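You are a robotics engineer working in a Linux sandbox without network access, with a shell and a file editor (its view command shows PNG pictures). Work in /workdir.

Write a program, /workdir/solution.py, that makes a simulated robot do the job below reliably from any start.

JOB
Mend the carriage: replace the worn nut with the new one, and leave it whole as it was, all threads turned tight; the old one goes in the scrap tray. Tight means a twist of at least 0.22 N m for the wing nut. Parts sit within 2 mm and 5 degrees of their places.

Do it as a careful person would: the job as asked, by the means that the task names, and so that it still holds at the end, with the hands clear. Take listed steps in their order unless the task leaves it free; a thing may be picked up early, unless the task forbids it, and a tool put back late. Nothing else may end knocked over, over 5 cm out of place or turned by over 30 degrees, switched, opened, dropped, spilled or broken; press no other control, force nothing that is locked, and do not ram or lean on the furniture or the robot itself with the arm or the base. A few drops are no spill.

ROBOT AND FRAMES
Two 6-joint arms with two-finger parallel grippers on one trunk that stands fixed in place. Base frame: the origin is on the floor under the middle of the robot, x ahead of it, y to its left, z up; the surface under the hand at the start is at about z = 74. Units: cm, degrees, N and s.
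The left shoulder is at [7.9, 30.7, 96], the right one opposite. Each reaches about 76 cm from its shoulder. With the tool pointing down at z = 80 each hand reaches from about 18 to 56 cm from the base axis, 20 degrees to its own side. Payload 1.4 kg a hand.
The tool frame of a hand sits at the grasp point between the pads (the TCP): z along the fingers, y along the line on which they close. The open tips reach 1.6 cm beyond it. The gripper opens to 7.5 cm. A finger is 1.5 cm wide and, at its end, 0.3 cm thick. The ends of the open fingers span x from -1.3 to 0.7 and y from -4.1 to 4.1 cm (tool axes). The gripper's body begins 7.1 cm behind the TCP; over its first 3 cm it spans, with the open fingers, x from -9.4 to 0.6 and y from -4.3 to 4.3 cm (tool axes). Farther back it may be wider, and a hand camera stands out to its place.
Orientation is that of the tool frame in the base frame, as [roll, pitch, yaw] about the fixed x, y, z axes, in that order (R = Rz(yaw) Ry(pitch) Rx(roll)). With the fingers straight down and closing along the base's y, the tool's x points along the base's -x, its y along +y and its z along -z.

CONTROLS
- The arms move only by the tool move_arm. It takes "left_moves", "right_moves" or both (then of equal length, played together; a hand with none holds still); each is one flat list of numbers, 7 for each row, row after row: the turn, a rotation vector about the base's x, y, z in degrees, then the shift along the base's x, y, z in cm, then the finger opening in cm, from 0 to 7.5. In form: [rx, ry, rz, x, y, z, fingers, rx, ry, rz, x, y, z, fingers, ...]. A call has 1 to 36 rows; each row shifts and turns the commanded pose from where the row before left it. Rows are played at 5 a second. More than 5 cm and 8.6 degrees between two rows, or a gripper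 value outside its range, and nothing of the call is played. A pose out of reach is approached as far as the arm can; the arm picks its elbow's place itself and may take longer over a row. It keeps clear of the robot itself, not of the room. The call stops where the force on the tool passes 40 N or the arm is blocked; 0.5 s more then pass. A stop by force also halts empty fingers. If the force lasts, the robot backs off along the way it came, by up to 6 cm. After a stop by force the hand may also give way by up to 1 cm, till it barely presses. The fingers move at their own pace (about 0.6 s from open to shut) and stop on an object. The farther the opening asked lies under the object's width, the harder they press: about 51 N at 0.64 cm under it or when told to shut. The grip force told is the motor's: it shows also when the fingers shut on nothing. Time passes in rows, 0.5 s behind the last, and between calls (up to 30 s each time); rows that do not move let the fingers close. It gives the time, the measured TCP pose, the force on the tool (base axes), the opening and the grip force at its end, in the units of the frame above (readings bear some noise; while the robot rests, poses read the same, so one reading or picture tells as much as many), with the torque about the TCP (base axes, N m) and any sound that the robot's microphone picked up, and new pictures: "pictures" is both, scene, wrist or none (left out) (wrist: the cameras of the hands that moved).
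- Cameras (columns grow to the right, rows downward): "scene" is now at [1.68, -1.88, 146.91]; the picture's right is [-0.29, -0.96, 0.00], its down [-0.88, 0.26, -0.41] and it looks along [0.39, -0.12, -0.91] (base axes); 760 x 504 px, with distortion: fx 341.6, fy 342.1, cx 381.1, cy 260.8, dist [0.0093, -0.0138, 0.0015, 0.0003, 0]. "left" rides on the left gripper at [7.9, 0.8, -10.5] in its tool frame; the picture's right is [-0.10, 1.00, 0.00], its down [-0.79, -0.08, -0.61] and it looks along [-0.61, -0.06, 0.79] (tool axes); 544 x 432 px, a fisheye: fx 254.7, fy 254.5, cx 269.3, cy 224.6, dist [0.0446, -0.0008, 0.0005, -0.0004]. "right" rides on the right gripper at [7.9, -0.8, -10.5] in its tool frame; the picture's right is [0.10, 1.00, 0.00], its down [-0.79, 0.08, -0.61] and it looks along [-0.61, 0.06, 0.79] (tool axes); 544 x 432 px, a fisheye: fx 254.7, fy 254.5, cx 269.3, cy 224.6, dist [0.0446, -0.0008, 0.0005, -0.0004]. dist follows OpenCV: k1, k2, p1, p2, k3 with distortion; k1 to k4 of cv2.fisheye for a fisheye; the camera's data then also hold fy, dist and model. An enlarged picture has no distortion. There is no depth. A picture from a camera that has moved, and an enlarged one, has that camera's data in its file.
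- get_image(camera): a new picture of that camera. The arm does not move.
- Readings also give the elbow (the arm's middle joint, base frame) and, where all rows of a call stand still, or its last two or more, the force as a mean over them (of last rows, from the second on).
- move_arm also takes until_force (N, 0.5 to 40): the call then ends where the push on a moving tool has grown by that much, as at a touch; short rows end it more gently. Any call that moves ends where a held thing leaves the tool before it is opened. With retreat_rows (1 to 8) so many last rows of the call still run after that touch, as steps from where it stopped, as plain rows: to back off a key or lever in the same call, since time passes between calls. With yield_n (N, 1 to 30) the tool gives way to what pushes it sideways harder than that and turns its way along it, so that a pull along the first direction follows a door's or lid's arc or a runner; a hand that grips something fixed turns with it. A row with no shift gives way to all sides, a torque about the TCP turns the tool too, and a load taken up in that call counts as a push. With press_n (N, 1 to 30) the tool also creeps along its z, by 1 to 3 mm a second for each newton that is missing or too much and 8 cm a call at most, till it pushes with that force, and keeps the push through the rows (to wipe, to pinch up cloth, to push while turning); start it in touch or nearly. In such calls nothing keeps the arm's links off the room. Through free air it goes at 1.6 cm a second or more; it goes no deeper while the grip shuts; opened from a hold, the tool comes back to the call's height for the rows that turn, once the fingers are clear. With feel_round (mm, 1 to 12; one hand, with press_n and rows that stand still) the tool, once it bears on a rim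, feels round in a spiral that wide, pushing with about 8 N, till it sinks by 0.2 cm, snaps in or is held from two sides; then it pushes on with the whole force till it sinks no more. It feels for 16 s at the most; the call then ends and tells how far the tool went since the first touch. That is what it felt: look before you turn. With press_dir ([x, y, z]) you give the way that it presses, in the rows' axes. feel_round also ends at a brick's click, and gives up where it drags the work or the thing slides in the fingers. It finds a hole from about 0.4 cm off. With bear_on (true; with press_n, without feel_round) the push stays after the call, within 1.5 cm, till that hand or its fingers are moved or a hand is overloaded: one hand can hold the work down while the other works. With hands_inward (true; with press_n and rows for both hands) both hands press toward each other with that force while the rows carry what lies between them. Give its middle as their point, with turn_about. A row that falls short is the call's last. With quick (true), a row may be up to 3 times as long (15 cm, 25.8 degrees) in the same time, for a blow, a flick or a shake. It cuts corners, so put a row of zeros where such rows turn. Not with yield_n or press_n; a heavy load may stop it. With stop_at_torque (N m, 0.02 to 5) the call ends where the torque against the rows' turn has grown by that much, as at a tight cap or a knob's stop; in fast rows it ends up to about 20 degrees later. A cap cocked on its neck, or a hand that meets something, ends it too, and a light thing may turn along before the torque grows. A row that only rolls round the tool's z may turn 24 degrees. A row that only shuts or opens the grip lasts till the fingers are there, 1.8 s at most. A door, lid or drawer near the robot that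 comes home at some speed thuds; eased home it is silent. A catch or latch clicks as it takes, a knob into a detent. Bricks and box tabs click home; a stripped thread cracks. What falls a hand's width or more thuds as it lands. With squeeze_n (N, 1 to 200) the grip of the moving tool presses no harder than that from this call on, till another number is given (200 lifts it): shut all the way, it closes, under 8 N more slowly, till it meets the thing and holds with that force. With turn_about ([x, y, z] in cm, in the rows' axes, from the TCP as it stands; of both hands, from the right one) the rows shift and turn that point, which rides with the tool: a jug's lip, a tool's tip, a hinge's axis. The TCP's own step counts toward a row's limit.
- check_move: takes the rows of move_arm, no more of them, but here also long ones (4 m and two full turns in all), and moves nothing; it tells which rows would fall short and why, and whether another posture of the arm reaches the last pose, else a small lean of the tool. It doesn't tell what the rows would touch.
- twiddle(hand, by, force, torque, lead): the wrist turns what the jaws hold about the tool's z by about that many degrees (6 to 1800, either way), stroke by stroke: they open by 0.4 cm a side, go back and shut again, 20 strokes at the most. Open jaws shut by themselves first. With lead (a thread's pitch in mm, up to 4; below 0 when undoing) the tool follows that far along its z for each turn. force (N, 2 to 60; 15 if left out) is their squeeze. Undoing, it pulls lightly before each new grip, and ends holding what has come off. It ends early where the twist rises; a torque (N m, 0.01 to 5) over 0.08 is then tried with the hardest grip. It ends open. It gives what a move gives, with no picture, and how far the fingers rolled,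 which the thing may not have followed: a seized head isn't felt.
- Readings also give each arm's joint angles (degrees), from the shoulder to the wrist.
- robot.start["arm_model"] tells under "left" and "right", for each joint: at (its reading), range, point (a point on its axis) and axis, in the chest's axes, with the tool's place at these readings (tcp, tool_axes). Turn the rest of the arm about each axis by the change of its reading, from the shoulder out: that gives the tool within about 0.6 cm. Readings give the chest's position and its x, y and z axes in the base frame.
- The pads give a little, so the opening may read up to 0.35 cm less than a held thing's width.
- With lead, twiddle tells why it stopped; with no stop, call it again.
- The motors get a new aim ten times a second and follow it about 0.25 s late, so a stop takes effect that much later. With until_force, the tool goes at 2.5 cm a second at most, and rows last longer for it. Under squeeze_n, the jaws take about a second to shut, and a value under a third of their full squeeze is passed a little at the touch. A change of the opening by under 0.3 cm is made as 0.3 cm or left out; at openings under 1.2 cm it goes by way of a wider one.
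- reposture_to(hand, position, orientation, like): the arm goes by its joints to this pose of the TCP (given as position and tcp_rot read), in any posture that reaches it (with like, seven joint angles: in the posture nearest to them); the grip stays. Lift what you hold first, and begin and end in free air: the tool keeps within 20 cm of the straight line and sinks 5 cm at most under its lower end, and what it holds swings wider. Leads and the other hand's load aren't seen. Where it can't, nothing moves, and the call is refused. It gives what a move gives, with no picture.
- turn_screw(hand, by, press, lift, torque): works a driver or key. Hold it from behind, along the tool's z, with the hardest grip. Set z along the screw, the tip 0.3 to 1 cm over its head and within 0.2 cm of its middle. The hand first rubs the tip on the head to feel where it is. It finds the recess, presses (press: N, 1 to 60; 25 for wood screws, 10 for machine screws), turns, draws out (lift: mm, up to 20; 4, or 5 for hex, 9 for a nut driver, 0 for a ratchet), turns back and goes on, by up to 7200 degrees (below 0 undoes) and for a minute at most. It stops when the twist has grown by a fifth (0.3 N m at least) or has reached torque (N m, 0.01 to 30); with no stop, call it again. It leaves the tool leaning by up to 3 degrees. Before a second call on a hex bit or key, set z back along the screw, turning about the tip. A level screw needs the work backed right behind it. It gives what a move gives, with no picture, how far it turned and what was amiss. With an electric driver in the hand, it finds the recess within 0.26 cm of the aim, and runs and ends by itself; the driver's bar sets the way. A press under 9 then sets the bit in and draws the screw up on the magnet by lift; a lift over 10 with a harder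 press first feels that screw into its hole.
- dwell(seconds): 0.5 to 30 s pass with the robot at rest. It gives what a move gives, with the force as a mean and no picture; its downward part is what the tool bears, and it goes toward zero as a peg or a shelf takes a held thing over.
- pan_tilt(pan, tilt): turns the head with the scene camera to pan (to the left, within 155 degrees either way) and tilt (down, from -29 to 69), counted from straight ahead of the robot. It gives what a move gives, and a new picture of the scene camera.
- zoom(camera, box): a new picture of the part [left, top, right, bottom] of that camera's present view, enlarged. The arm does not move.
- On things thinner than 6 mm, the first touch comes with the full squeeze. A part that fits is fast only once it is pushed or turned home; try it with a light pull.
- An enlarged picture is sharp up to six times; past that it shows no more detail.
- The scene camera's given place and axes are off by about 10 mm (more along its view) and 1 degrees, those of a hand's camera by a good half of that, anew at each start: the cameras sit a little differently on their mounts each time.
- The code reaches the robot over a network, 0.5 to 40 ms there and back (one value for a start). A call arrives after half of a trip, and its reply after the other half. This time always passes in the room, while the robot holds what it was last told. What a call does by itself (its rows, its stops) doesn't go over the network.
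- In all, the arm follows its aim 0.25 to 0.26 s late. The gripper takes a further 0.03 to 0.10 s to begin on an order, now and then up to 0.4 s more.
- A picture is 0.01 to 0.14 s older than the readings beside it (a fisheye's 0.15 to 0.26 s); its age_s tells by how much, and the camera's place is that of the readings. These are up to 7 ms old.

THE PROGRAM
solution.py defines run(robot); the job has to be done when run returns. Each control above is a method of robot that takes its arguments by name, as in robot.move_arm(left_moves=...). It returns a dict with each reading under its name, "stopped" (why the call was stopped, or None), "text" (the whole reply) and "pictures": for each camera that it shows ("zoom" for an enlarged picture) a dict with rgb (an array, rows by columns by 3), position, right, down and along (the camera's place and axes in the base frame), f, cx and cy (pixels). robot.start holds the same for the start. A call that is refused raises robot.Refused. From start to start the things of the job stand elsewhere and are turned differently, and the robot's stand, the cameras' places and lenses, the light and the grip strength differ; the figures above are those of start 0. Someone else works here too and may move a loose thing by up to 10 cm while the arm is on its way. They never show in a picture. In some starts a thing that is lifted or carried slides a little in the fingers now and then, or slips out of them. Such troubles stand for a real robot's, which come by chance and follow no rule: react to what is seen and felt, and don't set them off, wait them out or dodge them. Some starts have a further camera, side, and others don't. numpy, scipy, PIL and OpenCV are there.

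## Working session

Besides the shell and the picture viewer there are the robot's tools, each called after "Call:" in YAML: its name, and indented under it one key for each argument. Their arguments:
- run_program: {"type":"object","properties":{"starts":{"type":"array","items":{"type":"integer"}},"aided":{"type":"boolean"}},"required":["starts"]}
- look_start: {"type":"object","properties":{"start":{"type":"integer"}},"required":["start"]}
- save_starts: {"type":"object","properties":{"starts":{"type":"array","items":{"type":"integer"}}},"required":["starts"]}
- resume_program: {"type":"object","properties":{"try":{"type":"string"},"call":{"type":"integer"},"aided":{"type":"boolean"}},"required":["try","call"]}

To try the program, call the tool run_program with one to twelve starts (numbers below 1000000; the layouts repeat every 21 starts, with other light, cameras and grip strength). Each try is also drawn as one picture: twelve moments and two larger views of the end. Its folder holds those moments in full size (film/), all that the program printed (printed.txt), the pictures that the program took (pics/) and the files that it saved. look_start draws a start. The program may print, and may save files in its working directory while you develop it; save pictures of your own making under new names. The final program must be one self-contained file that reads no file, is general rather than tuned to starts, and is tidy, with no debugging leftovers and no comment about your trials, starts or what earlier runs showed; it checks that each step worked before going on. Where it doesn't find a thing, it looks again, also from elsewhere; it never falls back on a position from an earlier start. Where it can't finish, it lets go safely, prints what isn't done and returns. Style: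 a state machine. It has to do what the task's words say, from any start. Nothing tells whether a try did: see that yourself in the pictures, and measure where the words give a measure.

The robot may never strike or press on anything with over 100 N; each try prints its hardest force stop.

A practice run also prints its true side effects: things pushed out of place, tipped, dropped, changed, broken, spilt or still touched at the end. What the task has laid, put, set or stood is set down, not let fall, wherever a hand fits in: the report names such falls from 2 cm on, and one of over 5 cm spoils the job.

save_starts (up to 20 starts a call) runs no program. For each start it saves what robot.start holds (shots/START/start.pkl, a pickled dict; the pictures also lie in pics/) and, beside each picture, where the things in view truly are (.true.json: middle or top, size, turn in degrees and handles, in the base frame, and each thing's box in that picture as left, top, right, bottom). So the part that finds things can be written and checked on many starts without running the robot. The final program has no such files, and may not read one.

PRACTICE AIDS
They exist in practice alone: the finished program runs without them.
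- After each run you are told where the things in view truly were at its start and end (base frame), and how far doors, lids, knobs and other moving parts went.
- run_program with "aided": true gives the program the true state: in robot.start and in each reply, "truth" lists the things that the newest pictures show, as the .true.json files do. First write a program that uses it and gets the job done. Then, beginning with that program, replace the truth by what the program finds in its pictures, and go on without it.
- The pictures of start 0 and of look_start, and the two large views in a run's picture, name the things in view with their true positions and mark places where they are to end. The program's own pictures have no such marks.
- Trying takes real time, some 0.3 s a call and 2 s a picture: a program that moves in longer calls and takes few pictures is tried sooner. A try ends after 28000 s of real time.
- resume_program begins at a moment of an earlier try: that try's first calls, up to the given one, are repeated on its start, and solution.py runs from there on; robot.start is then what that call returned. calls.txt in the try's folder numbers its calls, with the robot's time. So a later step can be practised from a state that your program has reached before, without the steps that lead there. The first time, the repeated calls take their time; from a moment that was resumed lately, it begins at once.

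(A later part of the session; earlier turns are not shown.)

```bash
cd /workdir/dev; cat p6_job.py
```

```text
# ---------------------------------------------------------------- choosing and making moves

YAWS = np.arange(-135, 136, 7.5)
LEANS = (12, 18, 24, 30, 36, 42, 48, 0, -12, -18, -24, -30)
HOVER = 3.5
TIP = 4.5           # degrees by which the new nut is tipped to enter its pocket
DOWN = np.array([0, 0, 0, 0, 0, -1.])
NO_WAY = 100.
FULL_SQUEEZE = 200
LOOKOUTS = [  # x, y (to the arm's own side), z, yaw, lean, opening
    (37, 12, 96, -10, 18, 7.5), (36, 28, 96, -10, 22, 2.5), (31, 24, 95, -20, 0, 5), (35, 0, 95, -30, 10, 6.5),
    (42, 20, 94, 20, 25, 3.5), (34, 38, 94, 15, 10, 7), (44, 6, 94, -40, 25, 4.5), (27, 10, 94, -50, 0, 3)]
VANTAGES = [(0, 7.5), (35, 3.5), (-25, 6), (18, 2.5), (-12, 5), (45, 7)]   # yaw to the arm's own side, opening


@dataclass
class Plan:
    cost: float
    arm: Arm
    lean: float
    yaw: float      # of the tool as it takes the thing
    goal: np.ndarray


class Handler:
    """Finds, picks, carries and puts things with either arm."""

    def __init__(self, robot):
        self.arms = [Arm(robot, side) for side in ('left', 'right')]
        self.bench = Bench()
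        self.misses = []    # places and plans of the picks that have failed since the last good one

    def travel(self, arm, goal, opening=None):
        """Go to a pose low over the things, with the other arm out of the way."""
        for other in self.arms:
            if other is not arm:
                self.withdraw(other)
        self.skim(arm, goal, opening)

    def withdraw(self, arm):
        if not arm.withdrawn:
            self.skim(arm, tool_at((30, arm.sign * 40, TABLE + 22)))
            arm.withdrawn = True

    def skim(self, arm, goal, opening=None):
        points = hand_points(max(arm.width, opening or 0))
        room, step = 3., 3.5
        if arm.load:
            load = np.r_[lattice(2, *arm.load.shape.size[:2]), arm.load.corners()]
            points = np.r_[points, carry(arm.load.offset, load)]
            room, step, opening = 1.4, 2., None
        routes, length = [], norm(arm.miss(goal)[3:5]) + 1
        for detour in (0, 5, 10) if length > 20 else (0,):
            path = np.array([arm.hand] + between(arm.hand, goal, step * length / (length + detour)))
            path[:, 0, 3] -= detour * np.sin(np.linspace(0, np.pi, len(path)))
            X = np.array([carry(H, points) for H in path])
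            lift = np.maximum((self.bench.heights(X, 2.) + room - X[..., 2]).max(1), 0)
            path[:, 2, 3] = np.maximum(path[:, 2, 3], maximum_filter1d((path[:, 2, 3] + lift) * (lift > 0), 3))
            routes.append((lift.max() + 2 * lift.mean() + .2 * detour, detour, path))
        path = min(routes)[2]
        if path[0, 2, 3] > arm.hand[2, 3] + .3:
            arm.glide(path[0])
        lag = (arm.lag if arm.load else arm.lasting_lag) + DOWN * np.clip(arm.lag[5], 0, .8)
        arm.follow([blend(path[0], path[1], .4), *path[1:-1], blend(path[-2], path[-1], .6), path[-1]], lag, opening,
                   step + .5)
        if abs(arm.miss(goal)[5]) > .8:
            arm.glide(goal)

    def costs(self, arm, thing, M, lean, hover=HOVER, opening=None):
        """How awkward a grip on the thing at M is, for each of the tool's yaws."""
        costs = np.full(len(YAWS), NO_WAY)
        offset = M[:2, 3] - arm.chain.points[0, :2]
        if norm(offset) > 75:
            return costs
        ahead = bearing(offset)
        poses = [thing.grasp(M, yaw, lean) for yaw in YAWS]
        X = np.array([carry(H, hand_points(opening or thing.grip.opening)) for H in poses])
        room = X[..., 2] - self.bench.heights(X, .8, thing)
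        room = np.minimum(room[:, :4].min(1) + 2.5, room[:, 4:].min(1))
        doubt = .1 if abs(M[2, 3] - TABLE) < .05 else .4
        room[(X[:, :4, 2] < self.bench.heights(X[:, :4], .2, thing) - doubt).any(1)] = 0
        first = np.argmin(np.abs(YAWS - ahead))
        for indices in (range(first, len(YAWS)), range(first, -1, -1)):
            q = arm.chain.home
            for i in indices:
                q, slack = arm.slack(poses[i], q)
                if slack > 2:
                    slack = min(slack, arm.slack(shift(z=hover) @ poses[i], q)[1] + 1.5)
                if slack < -8:
                    break
                if slack > 2 and room[i] > 1.2:
                    costs[i] = abs(lean) / 12 + abs(YAWS[i] - ahead) / 120 + 14 / slack + max(0, 2.4 - room[i])
        for place, plan in self.misses:
            if plan.arm is arm and abs(plan.lean - lean) < 10 and norm(place - M[:3, 3]) < 2:
                alike = (np.abs(YAWS - plan.yaw) < 20) & (costs < 10)
                costs[alike] = np.minimum(costs[alike] + 4, 9.9)
        return costs

    def best_put(self, thing, costs, yaw, goal, any_heading):
        """Cost and pose for putting down at goal a thing gripped at this yaw; the plate keeps its ends' places."""
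        M, period = thing.pose, 360 if thing is self.bench.plate else 180
        needed = wrap(heading(goal) - heading(M), period)
        turns = YAWS - yaw if any_heading else needed + np.array([-period, 0, period])
        total = np.interp(yaw + turns, YAWS, costs, NO_WAY, NO_WAY) + np.abs(turns) / 180
        return total.min(), pose(goal[:3, 3]) @ turn(z=heading(M) + turns[total.argmin()])

    def plan(self, thing, grip, goal, any_heading):
        """The best way for one arm to take a thing to goal with this grip, or None."""
        thing.grip, M, plans = grip, thing.pose, []
        yaws = YAWS if grip.yaw is None else wrap(heading(M) + grip.yaw, 180) + np.array([-180, 0, 180])
        for lean, arm in product(LEANS, self.arms):
            if plans and min(plan.cost for plan in plans) < lean / 6 + .5:
                break
            takes = np.interp(yaws, YAWS, self.costs(arm, thing, M, lean), NO_WAY, NO_WAY)
            if takes.min() < 10:
                puts = self.costs(arm, thing, goal, lean)
                if thing is self.bench.new:
                    puts = np.maximum(puts, self.costs(arm, thing, goal, lean - 1.5 * TIP))
                for yaw, take in zip(yaws, takes):
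                    put, end = self.best_put(thing, puts, yaw, goal, any_heading)
                    if max(take, put) < 10:
                        plans.append(Plan(take + put, arm, lean, yaw, end))
        return min(plans, key=lambda plan: plan.cost, default=None)

    def spots(self, thing, near):
        """Bare places on the table, with room for the fingers, nearest first."""
        bench = self.bench
        a, b = thing.shape.size[:2] if thing is bench.plate else (2.5, 2.5)
        R = flat(bench.carriage.pose, 0)[:3, :3]
        places = lattice(1.5, 12, 33) + (38, 0, TABLE)
        places = places[on_grid(bench.free, places[:, None] + lattice(1, a + 1, b + 1) @ R.T).all(1)]
        around = lattice(1.5, a + 2.5, b + 1.5) @ R.T
        places = places[(bench.heights(places[:, None] + around, 1.2, thing) < TABLE + .1).all(1)]
        spots = []
        for place in sorted(places, key=lambda p: norm(p[:2] - near[:2])):
            if len(spots) < 10 and all(norm(place - spot[:3, 3]) > 4 for spot in spots):
                spots.append(pose(place, R))
        return spots

    def look_out(self, arm, x, y, z, yaw, lean, opening):
        self.travel(arm, tool_at((x, arm.sign * y, z), arm.sign * yaw, lean), opening)

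    def look_at(self, thing, yaw=0., opening=7.5, arm=None):
        """Point a hand's camera, by default the nearer one's, at the thing's last place."""
        x, y = thing.pose[:2, 3]
        arm = arm or self.arms[int(y < 0)]
        shoulder = arm.chain.points[0, :2]
        offset = np.array([np.clip(x, 32, 54), y]) - shoulder
        reach, ahead = np.clip(norm(offset) - 2, 26, 54), bearing(offset)
        place = shoulder + offset * reach / norm(offset)
        self.travel(arm, tool_at((*place, TABLE + 16), ahead + arm.sign * yaw, reach - 26), opening)
        return arm

    def find_near(self, thing):
        thing.lost = True
        return any(self.bench.search(self.look_at(thing, *vantage), thing, close=True) for vantage in VANTAGES[:3])

    def find(self, thing):
        """Look for a lost thing: round its last place, then all over the table, where a close look has to agree."""
        last = thing.pose
        if last is not None and self.find_near(thing):
            return
        for arm, lookout in product(self.arms, LOOKOUTS):
            self.look_out(arm, *lookout)
            if self.bench.search(arm, thing, close=False) and self.find_near(thing):
                return
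            thing.rest = last
        raise Setback(f'the {thing.name} was not found')

    def close_on(self, arm, H, width, squeeze=FULL_SQUEEZE):
        """Shut the fingers; True if they stop on something this wide, and the hand has not crept up from H."""
        arm.grip(0, squeeze_n=squeeze)
        if arm.width > width + .25:
            arm.grip(0)
        return abs(arm.width - width + .1) < .35 and arm.miss(H)[5] > -.33

    def check_load(self, arm):
        if not arm.holds:
            raise Setback(f'the {arm.load.name} slipped out of the fingers')

    def hand_for(self, arm, M, exact=True):
        """The hand's pose that brings the load, as it now sits in the fingers, to M."""
        self.check_load(arm)
        if not self.bench.see_held(arm) and exact:
            raise Setback(f'the {arm.load.name} is not seen in the fingers')
        dinsert(self.bench, arm, arm.load, M)  # DEV
        return M @ inv(arm.load.offset)

    def pick(self, thing, plan):
        arm, bench = plan.arm, self.bench
        start = thing.pose

        def grasp(over):
            turned = 0 if thing.grip.yaw is None else heading(thing.pose @ inv(start))
            return thing.grasp(thing.pose, plan.yaw + turned, plan.lean, over)

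        def look():
            bench.see_carriage(arm)
            if not bench.see_again(arm, thing):
                thing.lost = True
                raise Setback(f'the {thing.name} is not where it was')

        self.misses.append((start[:3, 3], plan))
        self.travel(arm, grasp(HOVER), thing.grip.opening)
        look()
        arm.glide(grasp(.4))
        higher = 0.
        for _ in range(6):
            if thing.tumbled:   # the fingers hide it now, and may touch the table
                arm.creep(grasp(0), .3, .5)
            else:
                look()
                arm.settle(grasp(higher))
            if self.close_on(arm, grasp(higher), thing.grip.width) or thing.tumbled and arm.width > 1:
                thing.ride(arm)
                self.lift_clear(arm)
                return self.misses.clear()
            higher += .15 * (arm.width > thing.grip.width)
            arm.grip(thing.grip.opening)
            if thing.tumbled:
                break
        thing.lost = True
        raise Setback(f'the grip on the {thing.name} missed')

    def lift_clear(self, arm):
        """Raise the load straight off whatever passes through it."""
        self.check_load(arm)
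        thing, bench = arm.load, self.bench
        clear = thing.pose[2, 3] + .6
        if bench.is_over_seat(thing):
            clear = bench.seat(thing)[2, 3] + self.entry(thing) + .4
        if thing.pose[2, 3] < clear:
            arm.creep(shift(z=clear - thing.pose[2, 3]) @ arm.hand, .8, 3.)
        self.check_load(arm)
        bench.see_held(arm)
        if thing.pose[2, 3] < clear - .4:
            raise Setback(f'the {thing.name} did not come up with the hand')

    def entry(self, thing):
        """The height over its seat at which a part first meets the carriage."""
        if thing in self.bench.wings:
            return STUD_TOP - WING_SEAT
        return NUT_SEAT + NEW_NUT.size[2] - PLATE_SEAT if thing is self.bench.plate else PLATE_SEAT - NUT_SEAT

    def bring(self, arm, goal, over):
        self.bench.call_roll(arm)
        self.travel(arm, shift(z=over) @ goal @ inv(arm.load.offset))
        self.check_load(arm)
        self.bench.see_carriage(arm)

    def release(self, arm, M, free):
        """Open the fingers once the hand's lag is nearly what it was in free air."""
        thing = arm.load
        arm.ease_off(free + .5)
        thing.lay(M)
        arm.grip(thing.grip.opening)
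        arm.lift(HOVER)
        self.bench.see_carriage(arm)

    def let_go(self, arm):
        """Lower whatever the hand holds until it rests, open the fingers and lift them clear."""
        thing = arm.load
        if thing and arm.width > .2:
            arm.creep(shift(z=TABLE - thing.pose[2, 3]) @ arm.hand, .6, .8)
        if thing:
            thing.lay(thing.pose)
            thing.lost = True
        arm.grip(arm.opening or min(arm.width + 1.6, 7.5))
        if arm.hand[2, 3] < TABLE + 12:
            arm.lift(HOVER)

    def set_down(self, arm, goal):
        """Stand the load on a level surface."""
        thing = arm.load
        arm.glide(shift(z=.3) @ self.hand_for(arm, goal, exact=False))
        free = arm.lag[5]
        arm.creep(shift(z=-.3) @ self.hand_for(arm, goal, exact=False), .4, .7)
        self.check_load(arm)
        self.bench.see_held(arm)
        if min(thing.pose[2, 3], carry(arm.hand, hand_points(arm.width))[:, 2].min()) > goal[2, 3] + .6:
            self.bench.free &= norm(GRID - goal[:2, 3], axis=-1) > thing.shape.size[1]
            raise Setback(f'the {thing.name} met something on its way down')
        self.release(arm, flat(thing.pose, goal[2, 3]), free)
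        if not self.bench.see_again(arm, thing):
            thing.lost = True
            raise Setback(f'the {thing.name} does not stand where it was put')

    def slide_in(self, arm, target):
        """Slide the load towards the target until it sinks; the push stays light, or friction would hold it."""
        level = arm.hand[2, 3]
        for _ in range(10):
            across = np.clip(.5 * (target - arm.load.pose)[:2, 3], -.25, .25)
            arm.nudge(*[np.r_[0, 0, 0, across, min(-.02, level - arm.hand[2, 3])] / 3] * 3)
            if arm.hand[2, 3] < level - .25 or norm(across) < .08:
                return

    def insert(self, arm, goal):
        """Lower the load onto its seat; the nut, which has no lead-in, is tipped into a corner of its pocket."""
        thing, bench = arm.load, self.bench
        entry, home = self.entry(thing), THREAD if thing in bench.wings else 0

        def hand_for(M, height):
            bench.see_carriage(arm)
            return shift(z=height) @ self.hand_for(arm, M)

        self.bring(arm, goal, entry + 1.5)
        x, y = np.sign((inv(goal) @ arm.hand)[:2, 2]) * (thing is bench.new)
        for short in (.14, .07, .2, .02, .14, .07):
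            tipped = goal @ shift(-short * x, -short * y) @ turn(-TIP * y, TIP * x)
            arm.glide(hand_for(tipped, entry + .7))
            arm.settle(hand_for(tipped, entry + .5), .07, .3, 5)
            free = arm.lag[5]
            arm.creep(hand_for(tipped, home - .15), .3, .6)
            for sticks in range(3):
                H = hand_for(goal, home - .15)
                if bench.height(thing) < home + min(.45, (entry - home) * .55):
                    if tilt(thing.pose) > 3:
                        arm.glide(H)
                    return self.release(arm, flat(thing.pose, goal[2, 3] + home), free + .3)
                if sticks < 2:
                    self.slide_in(arm, goal @ shift(.1 * x, .1 * y))
                    arm.creep(H, .3, .7)
            arm.ease_off(free)
            self.lift_clear(arm)
        raise Setback(f'the {thing.name} does not go in')

    def set_aside(self, arm):
        """Stand the load on the nearest bare place."""
        thing = arm.load
        lean = np.degrees(np.arccos(-(inv(thing.offset))[2, 2]))
        for spot in self.spots(thing, thing.pose[:3, 3]):
            cost, goal = self.best_put(thing, self.costs(arm, thing, spot, lean), yaw_of(arm.hand), spot,
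                                       thing is not self.bench.plate)
            if cost < 10:
                self.bring(arm, goal, 1.4)
                return self.set_down(arm, goal)
        raise Setback(f'there is no room for the {thing.name}')

    def park(self, thing, near):
        """Move a thing to a bare place near this point."""
        for grip, spot in product(thing.shape.grips, self.spots(thing, near)):
            plan = self.plan(thing, grip, spot, thing is not self.bench.plate)
            if plan:
                self.pick(thing, plan)
                self.bring(plan.arm, plan.goal, 1.4)
                return self.set_down(plan.arm, plan.goal)
        raise Setback(f'the {thing.name} cannot be reached')

    def open_table(self, thing, arm, lean):
        """The hand's pose for letting a tumbled thing go at a fresh place with room all round, or None."""
        spots = self.spots(thing, np.array([34, arm.sign * 14]))
        for spot in [spot for spot in spots if norm((spot - thing.pose)[:2, 3]) > 6][:3]:
            costs = self.costs(arm, thing, spot, lean)
            if costs.min() < 10:
                return thing.grasp(spot, YAWS[costs.argmin()], lean)
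        return None

    def swings(self, thing, arm, way):
        """The widest swing of the hand's lean, down (way 1) or up (way -1), that rights a tumbled thing."""
        leans, upside_down = sorted(LEANS)[::-way], tilt(thing.pose) > 160
        askew = np.abs(wrap(YAWS - bearing(-way * thing.pose[:3, 2]))) * (not upside_down)
        for take in leans:
            costs = self.costs(arm, thing, thing.pose, take)
            best = np.argmin(askew + costs)
            if askew[best] > 16 or costs[best] > 9:
                continue
            for lean in leans[::-1]:
                goal = self.open_table(thing, arm, lean) if way * (take - lean) < tilt(thing.pose) + 6 else None
                if goal is not None:
                    return [Plan(way * (lean - take), arm, take, YAWS[best], goal)]
        return []

    def rescues(self, thing, arm):
        """Ways to bring a tumbled thing out of an awkward place; the closing fingers square it either way round."""
        askew = np.abs(wrap(YAWS - bearing(thing.pose[:3, 2]), 90))
        for lean in LEANS:
            costs = self.costs(arm, thing, thing.pose, lean) + askew / 6
            goal = self.open_table(thing, arm, lean) if costs.min() < 20 else None
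            if goal is not None:
                yield Plan(costs.min(), arm, lean, YAWS[costs.argmin()], goal)

    def plan_righting(self, thing):
        """A swing if there is one, or else a rescue by a grip on the thing's middle; None if neither."""
        thing.grip = thing.shape.side_grip
        plans = [plan for arm in self.arms for way in (1, -1) for plan in self.swings(thing, arm, way)]
        if not plans:
            thing.grip = replace(thing.grip, middle=(0, 0, thing.shape.size[2] / 2))
            plans = [plan for arm in self.arms for plan in self.rescues(thing, arm)]
        return min(plans, key=lambda plan: plan.cost, default=None)

    def stand_up(self, thing):
        """Take a tumbled thing from its top side and let it go as nearly upright as the hand can lean."""
        for _ in range(5):
            if not thing.tumbled:
                return
            plan = self.plan_righting(thing)
            dplan(thing, plan)  # DEV
            if not plan:
                break
            self.pick(thing, plan)
            self.travel(plan.arm, shift(z=2) @ plan.goal)
            self.let_go(plan.arm)
            self.find(thing)
        raise Setback(f'the {thing.name} lies on its side')

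    def fetch(self, thing, goal, any_heading):
        """Pick a thing up so that it can be put at goal, by way of the table's middle if need be."""
        for _ in range(2):
            plan = self.plan(thing, thing.shape.grips[0], goal, any_heading)
            dplan(thing, plan)  # DEV
            if plan and plan.lean <= 36:
                self.pick(thing, plan)
                return plan
            self.park(thing, np.array([40., 0]))
        raise Setback(f'the {thing.name} cannot be brought to its place')
```

```bash
cd /workdir/dev; cat p7_states.py
```

```text
# ---------------------------------------------------------------- turning a wing nut

STROKE_SQUEEZE = 30
BEND = 3.           # degrees a row; a faster elbow throws the hand off the stud's axis
WINDOWS = {97.5: 0, 112.5: 3, 120: 3.4, 180: 5}     # spans of yaw for quarter or half turns, and their worth
LOOSENED = 2.4      # opening at which the fingers just let go of the hub
TIGHT = .46         # N m; the margin over the job's 0.22 covers the friction in the reading


class Turner:
    """Turns a wing nut on its stud, stroke by stroke, within the yaws that an arm can reach."""

    def __init__(self, handler, wing):
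        self.handler, self.bench, self.wing = handler, handler.bench, wing
        wing.grip, options = WING_GRIPS[0], []
        for arm, lean in product(handler.arms, (18, 24, 30, 36)):
            costs = handler.costs(arm, wing, self.bench.seat(wing), lean, hover=1.8)
            for (i, low), (j, high) in product(enumerate(YAWS), repeat=2):
                if high - low in WINDOWS and costs[i:j + 1].max() < 10:
                    score = WINDOWS[high - low] - costs[i:j + 1].mean() - costs[i:j + 1].max() / 2
                    options.append((score, arm, lean, low, high))
        if not options:
            raise Setback('a wing nut is out of reach')
        _, self.arm, self.lean, self.low, self.high = max(options, key=lambda option: option[0])
        self.yaw, self.lag, self.by_tips = (self.low + self.high) / 2, np.zeros(6), True
        dwindow(self)  # DEV

    @property
    def height(self):
        return self.bench.height(self.wing)

    @property
    def nearly_off(self):
        return self.height > THREAD - .17

    def poses(self, end, step):
        """Tool poses round the stud, up to this yaw."""
        M = shift(z=self.height) @ self.bench.seat(self.wing)
        yaws = np.linspace(self.yaw, end, int(abs(end - self.yaw) / step) + 2)[1:]
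        self.yaw = end
        return [self.wing.grasp(M, yaw, self.lean, .35 * self.by_tips) for yaw in yaws]

    def look(self):
        for _ in range(3):
            if self.bench.see_on_stud(self.arm, self.wing):
                return
            self.arm.grip(self.arm.opening)
            self.bench.see_carriage(self.arm)
        self.wing.lost = True
        raise Setback('a wing nut is not seen on its stud')

    def approach(self):
        """Bring the open fingers down round the wing nut."""
        self.handler.travel(self.arm, shift(z=HOVER) @ self.poses(self.yaw, 1)[0], self.wing.grip.opening)
        self.bench.see_carriage(self.arm)
        self.bench.see_plate_again(self.arm)
        self.look()
        self.arm.glide(self.poses(self.yaw, 1)[0])
        self.lag = self.arm.lasting_lag

    def grip(self, way, squeeze):
        """Swing the open fingers back and take the wing tips or, where they must hold a loose nut steady, the hub.

        In a narrow window the two grips take turns.
        """
        arm, wing = self.arm, self.wing
        period, phase = 180 if self.high - self.low >= 180 else 90, 90 * self.nearly_off
        start = self.low if way > 0 else self.high
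        for _ in range(8):
            yaw = start + way * ((way * (heading(wing.pose) + phase - start) + 4) % period - 4)
            self.by_tips = abs(wrap(heading(wing.pose) - yaw, 180)) < 45
            if abs(yaw - self.yaw) > 6:
                poses, lag = self.poses(yaw, 14), arm.lasting_lag
                lag[5] = min(lag[5], self.lag[5])   # without the last stroke's press
                arm.follow(poses + poses[-1:], lag, swing=17, bend=BEND, quick=True)
            self.look()
            askew = wrap(heading(wing.pose) + 90 * (not self.by_tips) - self.yaw, 180)
            if abs(askew) < 6:
                H = self.poses(self.yaw + askew, 90)[0]
                arm.settle(H, .15, .2, 4)
                self.lag = arm.lasting_lag
                if self.handler.close_on(arm, H, WING_SPAN if self.by_tips else wing.grip.width, squeeze):
                    dstroke(self)  # DEV
                    return
                log('   regrip', DR[0].n, arm.width, arm.miss(H)[3:])  # DEV
                arm.grip(wing.grip.opening)
        raise Setback('the grip on a wing nut missed')

    def turn_to(self, yaw, torque=TIGHT):
        """Turn the gripped wing nut, unless the twist grows by this torque first; a loose one is pressed down."""
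        before, press = self.yaw, self.nearly_off * (1.1 if self.by_tips else .3)
        try:
            self.arm.follow(self.poses(yaw, 7.6), self.lag - DOWN * press, bend=BEND, stop_at_torque=torque)
        except Setback:
            self.yaw, self.lag = yaw_of(self.arm.hand), np.zeros(6)
        self.wing.lay(shift(z=(self.yaw - before) * PITCH / 360) @ spin(self.wing.pose, self.yaw - before))

    def comes_off(self):
        """Pull lightly; the hand goes back down if the thread still holds."""
        arm, before, lag = self.arm, self.arm.hand, self.arm.lag
        self.wing.ride(arm)
        resting = self.wing.pose
        arm.lift(2.3)
        rise = arm.hand[2, 3] - before[2, 3]
        dtug(arm, before)  # DEV
        if rise > 1.1 or rise > .5 and self.bench.see_held(arm) and self.wing.pose[2, 3] > resting[2, 3] + .35:
            return True
        self.wing.lay(resting)
        arm.follow([shift(z=z) @ before for z in (1.8, 1.2, .6, .2, 0)], lag)
        return False

    def undo(self):
        """Turn the wing nut off its stud; it ends in the hand."""
        arm = self.arm
        self.approach()
        turning = False
        for _ in range(45):
            seated, nearly_off = self.height < .1, self.nearly_off
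            self.grip(1, FULL_SQUEEZE if seated else STROKE_SQUEEZE)
            off = nearly_off and not turning and self.comes_off()
            if not off:
                self.turn_to(self.high, 2 * TIGHT if seated else TIGHT)
                turning = self.yaw == self.high
                off = nearly_off and not self.by_tips and self.comes_off()
            if off:
                arm.grip(0, squeeze_n=FULL_SQUEEZE)
                return self.handler.lift_clear(arm)
            arm.grip(self.wing.grip.opening)
        raise Setback('a wing nut does not come off')

    def overrun(self):
        """How far past the window there is room for fingers that are shut on the hub."""
        costs = self.handler.costs(self.arm, self.wing, self.bench.seat(self.wing), self.lean, 0, LOOSENED)
        return 7.5 * np.cumprod(costs[YAWS < self.low][::-1][:3] < 10).sum()

    def tighten(self):
        """Turn on in small steps, then open the fingers; True if the twist has risen far enough."""
        arm, twists, tight = self.arm, [self.arm.torque[2]], False
        end = self.low - (self.overrun() if self.height < .06 and not self.by_tips else 0)
        while self.yaw > end and not tight and len(twists) < 45:
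            self.turn_to(max(end, self.yaw - (4 if twists[-1] > .12 else 7)), 2 * TIGHT)
            twists.append(arm.torque[2])
            tight = np.mean(twists[-2:]) >= TIGHT
        dtwists(self, twists)  # DEV
        if self.yaw < self.low - 1:
            arm.grip(LOOSENED)
            arm.follow(self.poses(self.low, 7.6), self.lag)
        arm.grip(self.wing.grip.opening)
        return tight

    def do_up(self):
        """Run the wing nut down its stud and tighten it; False if it binds or does not take the thread."""
        self.approach()
        expected = self.height
        while self.height < expected + 4 * PITCH:
            self.grip(-1, FULL_SQUEEZE if self.height < .2 else STROKE_SQUEEZE)
            start, free = self.yaw, (self.height - .03) / PITCH * 360
            if free > 10:
                self.turn_to(max(self.low, self.yaw - free))
            tight = self.tighten()
            expected -= max(start - self.yaw, 60) * PITCH / 360
            if tight:
                self.look()
                break
        self.arm.lift(HOVER)
        return tight and self.height < .3


# ---------------------------------------------------------------- the job

class Job(Handler):
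    """Each state does one step, checks it and names the next one."""

    def __init__(self, robot):
        super().__init__(robot)
        self.tight = [False, False]

    def find_carriage(self):
        for arm, lookout in product(self.arms, LOOKOUTS):
            self.look_out(arm, *lookout)
            arm.calibrate()
            self.bench.spot_carriage(arm)
            if not self.bench.carriage.lost:
                return 'calibrate_arms'
        raise Setback('the carriage was not found')

    def calibrate_arms(self):
        bench = self.bench
        for arm in self.arms:
            for count, vantage in enumerate(VANTAGES):
                self.look_at(bench.carriage, *vantage, arm)
                arm.calibrate()
                if not (arm.sightings and bench.see_carriage(arm)):
                    bench.spot_carriage(arm)
                if count and min(arm.calibrations, arm.sightings) >= 2:
                    break
            else:
                raise Setback(f'the {arm.side} camera does not make out its fingers and the carriage')
        return 'survey_table'

    def survey_table(self):
        bench = self.bench
        for arm, lookout in product(self.arms[::-1], LOOKOUTS[:3]):
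            self.look_out(arm, *lookout)
            bench.see_carriage(arm)
            view = arm.look()
            bench.map(arm, view)
            for thing in (bench.new, bench.tray):
                if thing.lost:
                    bench.spot_standing(arm, thing, view)
        for thing in (bench.new, bench.tray):
            if thing.lost:
                self.find(thing)
        return 'take_off_wing_nuts'

    def take_off_wing_nuts(self):
        for wing in self.bench.wings:
            if self.bench.is_over_seat(wing):
                turner = Turner(self, wing)
                turner.undo()
                self.set_aside(turner.arm)
        return 'take_off_plate'

    def take_off_plate(self):
        bench = self.bench
        bench.cover(False)
        if bench.is_over_seat(bench.plate):
            self.park(bench.plate, bench.plate.pose[:3, 3])
        return 'scrap_worn_nut'

    def scrap_worn_nut(self):
        bench = self.bench
        if not bench.is_scrapped():
            before = bench.tray.pose
            plan = self.fetch(bench.worn, before @ shift(z=TRAY_FLOOR), True)
            self.bring(plan.arm, plan.goal, 4)
            if not bench.see_again(plan.arm, bench.tray):
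                bench.tray.lost = True
                raise Setback('the scrap tray is not where it was')
            self.set_down(plan.arm, bench.tray.pose @ inv(before) @ plan.goal)
            if not bench.is_scrapped():
                raise Setback('the worn nut is not seen in the scrap tray')
        return 'seat_new_nut'

    def put_on_seat(self, thing):
        bench = self.bench
        if not bench.is_seated(thing):
            plan = self.fetch(thing, bench.seat(thing), False)
            self.insert(plan.arm, plan.goal)
            if not (bench.see_near_seat(plan.arm, thing, 1.) and bench.is_seated(thing)):
                raise Setback(f'the {thing.name} does not sit in its place')

    def seat_new_nut(self):
        self.put_on_seat(self.bench.new)
        return 'put_on_plate'

    def put_on_plate(self):
        self.put_on_seat(self.bench.plate)
        self.bench.cover(True)
        return 'put_on_wing_nuts'

    def put_on_wing_nuts(self):
        bench = self.bench
        for i, wing in enumerate(bench.wings):
            if not bench.is_over_seat(wing):
                plan = self.fetch(wing, shift(z=THREAD) @ bench.seat(wing), True)
                self.insert(plan.arm, shift(z=-THREAD) @ plan.goal)
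            if not self.tight[i]:
                dstate(self, 'put_on_wing_nuts')  # DEV
                turner = Turner(self, wing)
                self.tight[i] = turner.do_up()
                if not self.tight[i]:
                    turner.undo()
                    raise Setback('a wing nut did not run down its stud')
        return 'check_scrap_tray'

    def check_scrap_tray(self):
        bench = self.bench
        arm = self.look_at(bench.worn)
        bench.see_carriage(arm)
        for thing in (bench.tray, bench.worn):
            if not bench.see_again(arm, thing):
                self.find(thing)
        return 'clear_hands' if bench.is_scrapped() else 'scrap_worn_nut'

    def clear_hands(self):
        for arm in self.arms:
            self.withdraw(arm)
        return 'done'

    def unload(self, arm):
        if arm.load:
            self.check_load(arm)
            self.set_aside(arm)

    def check_on(self, part):
        """Something that fell may have knocked this part along the table; it may also hide it."""
        bench = self.bench
        if not part.lost and abs(part.pose[2, 3] - TABLE) < .05:
            arm = self.look_at(part)
            bench.see_carriage(arm)
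            if bench.see_again(arm, part):
                return
            if part is bench.plate:
                bench.spot_standing(arm, part, arm.look())
            else:
                bench.search(arm, part, close=True)

    def recover(self):
        """After a setback: get the hands clear, find what is lost, and put down what they still hold."""
        bench = self.bench
        for arm in self.arms:
            if arm.load and not arm.load.tumbled:
                try:
                    self.lift_clear(arm)
                    continue
                except Setback as trouble:
                    print(f'recover: {trouble}')
            if not arm.withdrawn:
                self.let_go(arm)
        for thing in bench.things:
            if thing.lost and thing.pose is not None:
                self.check_on(bench.plate)
                self.find(thing)
                for wing in bench.wings:
                    if wing is not thing and norm((wing.pose - thing.pose)[:3, 3]) < 12:
                        self.check_on(wing)
        for arm in self.arms:
            self.unload(arm)
        for part in (*bench.wings, bench.new, bench.worn, bench.plate):
            if not (part.lost or part is bench.worn and bench.is_scrapped()):
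                self.stand_up(part)
                if part.pose[2, 3] > TABLE + .1 and not bench.is_over_seat(part):
                    self.park(part, part.pose[:3, 3])

    def give_up(self, state):
        """Let go safely, and say which steps are left."""
        for step, arm in product((self.unload, self.let_go, self.withdraw), self.arms):
            try:
                step(arm)
            except Exception as trouble:
                print(f'give_up: {trouble}')
        print('Not done:', ', '.join(STEPS[STEPS.index(state):]).replace('_', ' '))


STEPS = ['find_carriage', 'calibrate_arms', 'survey_table', 'take_off_wing_nuts', 'take_off_plate', 'scrap_worn_nut',
         'seat_new_nut', 'put_on_plate', 'put_on_wing_nuts', 'check_scrap_tray', 'clear_hands']
MOST_SETBACKS = 12


def run(robot):
    job, state, setbacks, shaken = Job(robot), STEPS[0], 0, False
    job, state = dresume(job, state)  # DEV
    while state != 'done' and setbacks < MOST_SETBACKS:
        try:
            if shaken:
                job.recover()
                shaken = False
            dstate(job, state)  # DEV
            state = getattr(job, state)()
        except Exception as trouble:    # a refused call or a failed fit is a setback like any other
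            print(f'{state}: {trouble}')
            setbacks, shaken = setbacks + 1, True
            dsetback(job, setbacks)  # DEV
    if state != 'done':
        job.give_up(state)
    dextra(job)  # DEV
```

```bash
cd /workdir/dev; cat p5_bench.py
```

```text
# ---------------------------------------------------------------- the things on the table

TABLE = 74.
TRUNK = 18.         # the robot's own body reaches this far forward
CELL = .25
GRID = np.stack(np.meshgrid(np.arange(TRUNK, 80, CELL), np.arange(-62, 56, CELL), indexing='ij'), -1)
UPRIGHT = spread(1.5, 1.5, 5, .5, .5, .5)
ANYHOW = spread(6, 6, 6, .5, .5, .5)
LOOSE = spread(10, 10, 20, 1.5, 1.5, 1.5)
ROUGH = spread(4, 4, 5, 3, 3, 3)
ON_STUD = spread(1.5, 1.5, 10, .05, .05, .3)
TUMBLED = 35        # degrees of tilt


def on_grid(layer, points):
    index = np.round((points[..., :2] - GRID[0, 0]) / CELL).astype(int)
    return layer[tuple(np.moveaxis(np.clip(index, 0, np.array(layer.shape) - 1), -1, 0))]


def at_height(height):
    return np.dstack([GRID, np.full(GRID.shape[:2], TABLE + height)])


def chart(view, camera, height):
    """Blueness and lightness of a level plane in the picture; the table's are 1, and white has no blueness."""
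    X = carry(inv(camera), at_height(height))
    red, green, blue = np.moveaxis(view.colours(view.project(X)), -1, 0)
    seen = view.shows(X) & (red + green + blue > 30) & (norm(X, axis=-1) < 3 * (camera[2, 3] - TABLE))
    blueness = 2 * np.log((blue + 1) / (red + 1))
    table = seen & (blueness > .3)
    if not table.any():
        raise Setback('the table is not in view')
    table &= blueness > np.percentile(blueness[table], 80) - .4
    return [np.where(seen, layer, np.nan)
            for layer in (1 + blueness - np.median(blueness[table]), green / np.median(green[table]))]


def patches(mask, low, high):
    """Connected parts of a chart's mask whose area lies between low and high."""
    count, labels, stats, _ = cv2.connectedComponentsWithStats(mask.astype(np.uint8))
    return [labels == i for i in range(1, count) if low < stats[i, cv2.CC_STAT_AREA] * CELL ** 2 < high]


class Thing:
    """A thing rests at a pose, rides in a hand at an offset, or is lost."""

    def __init__(self, name, shape):
        self.name, self.shape, self.grip = name, shape, shape.grips[0]
        self.rest, self.holder, self.offset, self.gap, self.lost = None, None, None, None, True

    @property
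    def pose(self):
        return self.holder.hand @ self.offset if self.holder else self.rest

    @property
    def tumbled(self):
        return self.shape.side_grip is not None and self.rest is not None and tilt(self.rest) > TUMBLED

    def lay(self, M):
        if self.holder:
            self.holder.load = None
        self.rest, self.holder, self.lost = M, None, False

    def ride(self, arm):
        """The closing fingers have centred the thing and squared it to their pads."""
        offset = inv(arm.hand) @ self.pose
        middle, square = carry(offset, self.grip.middle), np.zeros(3)
        if self.grip.yaw is not None and self.grip.on_flats:
            across = (offset @ turn(z=self.grip.yaw))[:3, 1]
            square = np.degrees(np.cross(across * np.sign(across[1]), (0, 1, 0)))
        self.offset = pose(middle * (1, 0, 1)) @ turn(*square) @ pose(-middle) @ offset
        self.holder, self.gap, arm.load = arm, arm.width, self

    def headings(self, step):
        """Guesses at the heading of a lost thing; all of them look the same after half a turn."""
        return np.arange(-90, 90, step) + (0 if self.pose is None else heading(self.pose))

    def corners(self, margin=0.):
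        a, b, height = self.shape.size
        return np.array(list(product((-a - margin, a + margin), (-b - margin, 0, b + margin), (0, height))))

    def grasp(self, M, yaw, lean, over=0.):
        """The tool's pose for a grip on this thing resting at M, or this far over it; the hand follows its tilt."""
        if self.tumbled:
            H = tool_at(carry(M, self.grip.middle), yaw, lean) @ shift(-.1, 0, -.8)
            return shift(z=over + max(0, TABLE + .1 - carry(H, hand_points(0))[:4, 2].min())) @ H
        upright = flat(M, M[2, 3])
        tips = carry(upright, self.grip.middle) + (0, 0, over + .5 * np.sin(np.radians(abs(lean))))
        return M @ inv(upright) @ tool_at(tips, yaw, lean) @ shift(-.1, 0, -1.6)


class Bench:
    """What the hands' cameras have shown of the table and the things on it."""

    def __init__(self):
        self.carriage, self.tray = Thing('carriage', WHOLE_CARRIAGE), Thing('scrap tray', TRAY)
        self.plate = Thing('keeper plate', PLATE)
        self.worn, self.new = Thing('worn nut', WORN_NUT), Thing('new nut', NEW_NUT)
        self.wings = [Thing('wing nut', WING_NUT) for _ in STUDS]
        self.things = [self.carriage, self.tray, self.plate, self.worn, self.new, *self.wings]
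        self.free = np.zeros(GRID.shape[:2], bool)
        self.white = self.free.copy()
        self.leaflet = np.zeros(self.free.shape)

    def seat(self, thing):
        """Where a part belongs on the carriage."""
        if thing in self.wings:
            return self.carriage.pose @ shift(0, STUDS[self.wings.index(thing)], WING_SEAT)
        return self.carriage.pose @ shift(z=PLATE_SEAT if thing is self.plate else NUT_SEAT)

    def height(self, thing):
        return thing.pose[2, 3] - self.seat(thing)[2, 3]

    def is_near_seat(self, thing):
        return norm((thing.pose - self.seat(thing))[:2, 3]) < 12

    def is_over_seat(self, thing, within=1.):
        return not thing.lost and norm((thing.pose - self.seat(thing))[:2, 3]) < within

    def is_seated(self, thing):
        return self.is_over_seat(thing, .25) and self.height(thing) < .25 and tilt(thing.pose) < 3

    def is_scrapped(self):
        if self.worn.lost or self.tray.lost:
            return False
        return np.abs((inv(self.tray.pose) @ self.worn.pose)[:3, 3]).max() < 4.5

    def others(self, thing):
        return [other for other in self.things if other is not thing and not other.lost]

    def heights(self, points, margin, but=None):
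        """How high the things reach under these points."""
        top = np.where(points[..., 0] < TRUNK, 25, on_grid(self.leaflet, points)) + TABLE
        for thing in self.others(but):
            if not thing.holder:
                X = carry(inv(flat(thing.pose, 0)), points)
                for S in thing.shape.solids:
                    inside = (X @ S[:-2, :3].T + S[:-2, 3]).max(-1) < margin
                    top = np.maximum(top, inside * (thing.pose[2, 3] - S[-2, 3] + SINK))
        return top

    def map(self, arm, view):
        """Note the bare table, and the leaflet as a slope that rises from its front edge."""
        blueness, lightness = chart(view, arm.camera, 0)
        self.free |= blueness > .75
        self.white |= (np.abs(blueness) < .5) & (lightness > 1.4) & (GRID[..., 0] > 30)
        self.leaflet[:] = 0
        unknown = self.heights(at_height(0), 3.) == TABLE
        outline = np.zeros(self.free.shape, np.uint8)
        for patch in patches(self.white & ~self.free & unknown, 25, np.inf):
            cv2.fillConvexPoly(outline, cv2.convexHull(cv2.findNonZero(patch.astype(np.uint8))), 1)
        outline = cv2.dilate(outline & ~self.free, cv2.getStructuringElement(cv2.MORPH_ELLIPSE, (15, 15)))
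        self.leaflet = outline * np.minimum(2 + 2.75 * CELL * np.cumsum(outline, axis=0), 27)

    def sight(self, arm, thing, guesses, offsets, doubt, view=None, least=None):
        """Fit the thing's edges near one of the guessed poses, moved by one of the offsets."""
        doffsets = offsets  # DEV
        step = max(np.diff(np.unique(offsets)).max(initial=0), .05)
        if view is None:
            reach = np.abs(offsets).max()
            view = arm.zoom(np.vstack([carry(M, thing.corners(reach)) for M in guesses]), 10)
        to_camera = inv(arm.camera)
        blockers = placed(hand_solids(arm.width), inv(arm.mount))
        for other in self.others(thing):
            blockers += placed(other.shape.solids, to_camera @ other.pose)
        gap = float(np.clip(.7 * step * view.f[0] / norm((to_camera @ guesses[0])[:3, 3]), 2, 8))
        model = tilt(guesses[0]) > TUMBLED and thing.shape.side_edges or thing.shape.edges
        offsets = offsets @ to_camera[:3, :3].T
        best = fit(view, to_camera @ guesses[0], model, doubt, (10, 6, 4, 3, 3), blockers)
        starts = [to_camera @ M for M in guesses]
        for _ in range(1 + (thing is self.new)):
            if best.share > .92 and best.count >= 50:
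                break
            for M in scan(view, starts, offsets, model, gap, blockers, keep=3 + len(starts) // 200):
                match = fit(view, M, model, doubt, (round(3 * gap) + 2, round(1.5 * gap) + 2, 4, 3, 3), blockers)
                best = max(best, match, key=Match.worth)
            starts, offsets = [best.M @ turn(z=angle) for angle in sweep(90, 6)], lattice(.05, .05, .05, .05)
        if thing.holder and best.share < .9:    # seen end-on, a part fits nearly as well a little nearer or farther
            starts = [pose(stretch * best.M[:3, 3]) @ best.M for stretch in sweep(.045, .015)]
            best = max((fit(view, M, model, doubt, (4, 3, 3), blockers) for M in starts), key=Match.worth)
        dsight(self, arm, thing, guesses, doffsets, doubt, view, best)  # DEV
        return best if best.share > (least or thing.shape.least) and best.count >= 30 else None

    def see_carriage(self, arm, view=None):
        """Correct the arm's filter by the carriage, if enough of it is in view."""
        C = self.carriage.pose
        X = carry(inv(arm.camera) @ C, self.carriage.corners())
        shown = arm.lens.shows(X).sum()
        eye = (inv(C) @ arm.camera)[:3, 3]
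        if shown < 4 or norm(eye) > 48 or eye[2] < WING_SEAT + .35 * norm(eye[:2]):
            return False
        match = self.sight(arm, self.carriage, [C], lattice(.2, .8, .8), UPRIGHT, view)
        if not (match and norm((arm.camera @ match.M - C)[:3, 3]) < (1.5 if match.share > .85 else .5)):
            guesses = [C @ turn(z=angle) for angle in sweep(4, 4)]
            match = shown >= 8 and self.search_carriage(arm, guesses, lattice(.4, 3.2, 3.2, 2.4))
        if match:
            arm.learn(C, match)
        return bool(match)

    def search_carriage(self, arm, guesses, offsets):
        """A rough match, which a closer picture has to bear out."""
        rough = self.sight(arm, self.carriage, guesses, offsets, ROUGH, least=.45)
        if rough:
            guesses = [arm.camera @ pose(stretch * rough.M[:3, 3]) @ rough.M for stretch in sweep(.12, .03)]
            match = self.sight(arm, self.carriage, guesses, lattice(.2, .8, .8, .4), ROUGH, least=.83)
            if match and match.count > 80 and tilt(arm.camera @ match.M) < 12:
                return match
        return None

    def cover(self, covered):
        """Count the plate's outline among the carriage's edges while it lies on its seat."""
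        self.carriage.shape = BARE_CARRIAGE
        if covered:
            plate = flat(inv(self.carriage.pose) @ self.plate.pose, PLATE_SEAT)
            self.carriage.shape = replace(BARE_CARRIAGE, edges=partial(whole_carriage_edges, plate=plate))

    def accept(self, arm, thing, match, least=0.):
        """Take a match for the thing at rest, if it is one: upright on a level surface, or clearly seen on one."""
        if not match:
            return False
        M = arm.camera @ match.M
        if any(other.shape is thing.shape and norm((other.pose - M)[:2, 3]) < 1.5 for other in self.others(thing)):
            return False
        footprint = carry(M, lattice(.5, 2, 7.5) if thing is self.plate else np.zeros((1, 3)))
        floor = TABLE if thing is self.tray else self.heights(footprint, 0, thing).max()
        if tilt(M) < 6 and abs(M[2, 3] - floor) < 1.2 and floor < TABLE + .5:
            arm.learn(flat(M, floor), match, loose=True)
            thing.lay(flat(arm.camera @ match.M, floor))
            return True
        X = carry(M, thing.corners(-.6))
        supported = X[:, 2].min() > TABLE - 2 and (X[:, 2] - self.heights(X, .5, thing)).min() < 1
        if supported and match.share > least and match.worth() > 25:
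            thing.lay(M)
            return True
        return False

    def see_again(self, arm, thing):
        """Measure a thing close to where it was last known to rest."""
        guesses = [spin(thing.pose, angle) for angle in sweep(8, 8)]
        leaning = (lattice(.15, 1.5, 1.5, 1.2), LOOSE)
        if tilt(thing.pose) > 8:
            return self.accept(arm, thing, self.sight(arm, thing, guesses, *leaning, least=.45))
        if self.is_over_seat(thing):
            return self.see_near_seat(arm, thing, max(1., 2 * self.height(thing)))
        ways = [(lattice(.1, 1, 1), UPRIGHT), (lattice(.15, 2.4, 2.4), UPRIGHT)]
        if thing.pose[2, 3] > TABLE + .05:
            ways.insert(1, leaning)
        return any(self.accept(arm, thing, self.sight(arm, thing, guesses, *way)) for way in ways)

    def see_near_seat(self, arm, thing, rise):
        """Measure a part that lies on the carriage, up to rise over its seat."""
        low = flat(thing.pose, self.seat(thing)[2, 3] + rise / 2)
        match = self.sight(arm, thing, [low @ turn(z=angle) for angle in sweep(5, 5)],
                           lattice(.1, .3, .3, rise / 2), UPRIGHT)
        if match:
            thing.lay(arm.camera @ match.M)
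        return bool(match)

    def see_on_stud(self, arm, wing):
        """Measure a wing nut's angle and height on its stud."""
        seat = self.seat(wing)
        view = arm.zoom(carry(seat, lattice(4, 4, 4)), 25)
        if not self.see_carriage(arm, view):
            self.see_plate_again(arm)
        guesses = [seat @ shift(z=.4) @ turn(z=angle) for angle in range(0, 180, 6)]
        for play in (0, .16):
            match = self.sight(arm, wing, guesses, lattice(.08, play, play, .56), ON_STUD, view)
            if match:
                wing.lay(arm.camera @ match.M)
                return True
        return False

    def see_plate_again(self, arm):
        """The plate may have shifted within its play."""
        self.cover(False)
        if self.see_carriage(arm):
            self.see_near_seat(arm, self.plate, .2)
        self.cover(True)

    def see_held(self, arm):
        """Measure how the load sits in the fingers."""
        thing, grip = arm.load, arm.hand @ shift(z=1.2)
        for tips, spins, reach in ((sweep(12, 4), [0], .6), (sweep(40, 5), sweep(10, 10), 1.2)):
            guesses = [grip @ turn(y=tip) @ inv(grip) @ thing.pose @ turn(z=z) for tip, z in product(tips, spins)]
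            match = self.sight(arm, thing, guesses, lattice(.1, reach, 0, reach) @ arm.hand[:3, :3].T, ANYHOW)
            if match:
                thing.offset = arm.mount @ match.M
                return True
        return False

    def candidates(self, arm, thing, view):
        """Middles of the patches of colour that may be this thing, the nearest to its last place first."""
        shape = WHOLE_CARRIAGE if thing is self.carriage else thing.shape
        height = WING_SEAT if thing is self.carriage else shape.size[2] / 2
        blueness, cells = chart(view, arm.camera, height)[0], at_height(height)
        mask = (shape.tint[0] < blueness) & (blueness < shape.tint[1])
        if thing is not self.carriage:
            eye = arm.camera[:3, 3]
            floor = eye + (cells - eye) * (eye[2] - TABLE) / (eye[2] - TABLE - height)
            mask[mask] = ~hidden(floor[mask], eye, placed(hand_solids(arm.width, .5), arm.hand))
            for other in self.others(thing):
                if other is self.tray or (other.shape.tint == GREY) == (shape.tint == GREY):
                    known, solids = mask.copy(), [S - (0, 0, 0, .3) for S in other.shape.solids]
                    known[mask] = hidden(floor[mask], eye, placed(solids, other.pose))
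                    if known.any() and other.shape.area > 2 * shape.area:   # the thing may lie on it
                        known &= blueness < np.percentile(blueness[known], 35) + 1
                    mask &= ~known
        mask = cv2.medianBlur(mask.astype(np.uint8), 5)
        middles = [cells[patch].mean(0) for patch in patches(mask, shape.area / 4, shape.area * 2.5)]
        middles = [p for p in middles if on_grid(self.leaflet, p) < 8]
        last = arm.hand if thing.pose is None else thing.pose
        return sorted(middles, key=lambda p: norm(p - last[:3, 3]))[:4]

    def hunches_standing(self, thing, middles):
        """Guesses, offsets and doubt for a thing that stands on the table at one of these middles."""
        step, reach = (.4, 3.2) if thing.shape.area > 50 else (.15, 1.5)
        for x, y, _ in middles:
            guesses = [shift(x, y, TABLE) @ turn(z=angle) for angle in thing.headings(10)]
            yield guesses, lattice(step, reach, reach), UPRIGHT

    def hunches_on_top(self, thing):
        """The same for the level tops of the other things round its last place."""
        places = lattice(CELL, 11, 11) + flat(thing.pose, 0)[:3, 3]
        floors = self.heights(places, 0, thing)
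        for floor, count in zip(*np.unique(floors, return_counts=True)):
            if TABLE < floor < TABLE + 5 and count * CELL ** 2 > 15:
                level = places[floors == floor]
                middle = level[np.argmin(norm(level - level.mean(0), axis=1))]
                guesses = [pose(middle) @ shift(z=floor) @ turn(z=angle) for angle in thing.headings(12)]
                yield guesses, level - middle, ANYHOW

    def hunches_lying(self, thing, middles):
        """The same for a nut that lies on its side on the table."""
        turns = [turn(z=way) @ turn(y=100) @ turn(z=roll) for way in range(0, 360, 10) for roll in range(0, 180, 30)]
        for middle in middles:
            yield [pose(middle) @ R @ shift(z=-thing.shape.size[2] / 2) for R in turns], lattice(.15, 1.2, 1.2), LOOSE

    def hunches_hanging(self):
        """The same for the plate, caught by its hole on the nut in the carriage."""
        turns = [turn(z=angle) @ turn(y=tip) for angle, tip in product(sweep(10, 5), sweep(70, 10))]
        yield [self.seat(self.plate) @ shift(z=2.2) @ R for R in turns], lattice(.25, 2, 1, 1), LOOSE

    def hunches_tumbled(self, thing, middles, eye):
        """The same for a part that leans on something in any attitude."""
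        half, flat_part = thing.shape.size[2] / 2, thing is self.plate
        turns = [R @ turn(z=angle) for R in attitudes(75 if flat_part else 180)
                 for angle in thing.headings(10 if flat_part else 20)]
        offsets = lattice(.4, 2, 2) if flat_part else lattice(.15, .9, .9)
        for middle in middles:
            ray = middle + np.linspace(.4, 0, 30)[:, None] * (eye - middle)
            middle = ray[ray[:, 2] < self.heights(ray, 0, thing) + half + .7][0]
            yield [pose(middle) @ R @ shift(z=-half) for R in turns], offsets, LOOSE

    def spot(self, arm, thing, hunches):
        """Follow the hunches and take the best match; an upright one wins a tie, but has to be clear."""
        matches = []
        for match in filter(None, (self.sight(arm, thing, *hunch) for hunch in hunches)):
            matches.append(match)
            if match.share > .95 and match.count > 70:
                break
        matches.sort(key=lambda match: match.worth() * (1.1 if tilt(arm.camera @ match.M) < 3 else 1), reverse=True)
        return any(self.accept(arm, thing, match, .82 * (tilt(arm.camera @ match.M) < 8)) for match in matches)

    def spot_standing(self, arm, thing, view):
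        return self.spot(arm, thing, self.hunches_standing(thing, self.candidates(arm, thing, view)))

    def spot_on_seat(self, arm, thing):
        """See if a lost part has dropped back to where it belongs."""
        seat = self.seat(thing)
        if thing is self.tray or not self.is_near_seat(thing):
            return False
        if thing in self.wings:
            return self.see_on_stud(arm, thing)
        guesses = [seat @ shift(z=1) @ turn(z=angle) for angle in sweep(10, 5)]
        match = self.sight(arm, thing, guesses, lattice(.2, 1.2, 1.2, 1.2), ANYHOW, least=.85)
        if match:
            thing.lay(arm.camera @ match.M)
        return bool(match)

    def search(self, arm, thing, close):
        """Try every way of spotting a lost thing; close to its last place, also on top of the others."""
        self.see_carriage(arm)
        middles = [p for p in self.candidates(arm, thing, arm.look()) if not close or norm(p - thing.pose[:3, 3]) < 24]
        hunches = list(self.hunches_standing(thing, middles))
        if close and thing is self.plate and self.is_near_seat(thing):
            hunches += self.hunches_hanging()
        if thing.shape.side_edges:
            hunches += self.hunches_lying(thing, middles[:2])
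        if thing is not self.tray:
            hunches += self.hunches_tumbled(thing, middles[:2], arm.camera[:3, 3])
            hunches += self.hunches_on_top(thing) if close else []
        return close and self.spot_on_seat(arm, thing) or self.spot(arm, thing, hunches)

    def call_roll(self, arm):
        """Notice a thing that has been moved by the bare table in its place."""
        view = arm.look()
        for thing in self.others(arm.load):
            if abs(thing.pose[2, 3] - TABLE) < .1:
                blueness = chart(view, arm.camera, thing.shape.size[2] / 2)[0]
                if (on_grid(blueness, carry(thing.pose, lattice(CELL, 1.5, 1.5))) > .75).all():
                    thing.lost = True
                    raise Setback(f'the {thing.name} has been moved')

    def spot_carriage(self, arm):
        """Search a wide picture for the carriage while the camera's pose is still rough."""
        eye = arm.camera[:3, 3]
        for middle in self.candidates(arm, self.carriage, arm.look()):
            guesses = [pose(middle + stretch * (middle - eye)) @ shift(z=-WING_SEAT) @ turn(z=angle)
                       for stretch in sweep(.14, .07) for angle in range(-90, 90, 6)]
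            match = self.search_carriage(arm, guesses, lattice(.6, 4.2, 4.2))
            if match:
                if self.carriage.lost:
                    self.carriage.lay(flat(arm.camera @ match.M, TABLE))
                    for part in (self.plate, self.worn, *self.wings):
                        part.lay(self.seat(part))
                flip = round(heading(inv(self.carriage.pose) @ arm.camera @ match.M) / 180) * 180
                arm.learn(self.carriage.pose @ turn(z=flip), match)
                return
```

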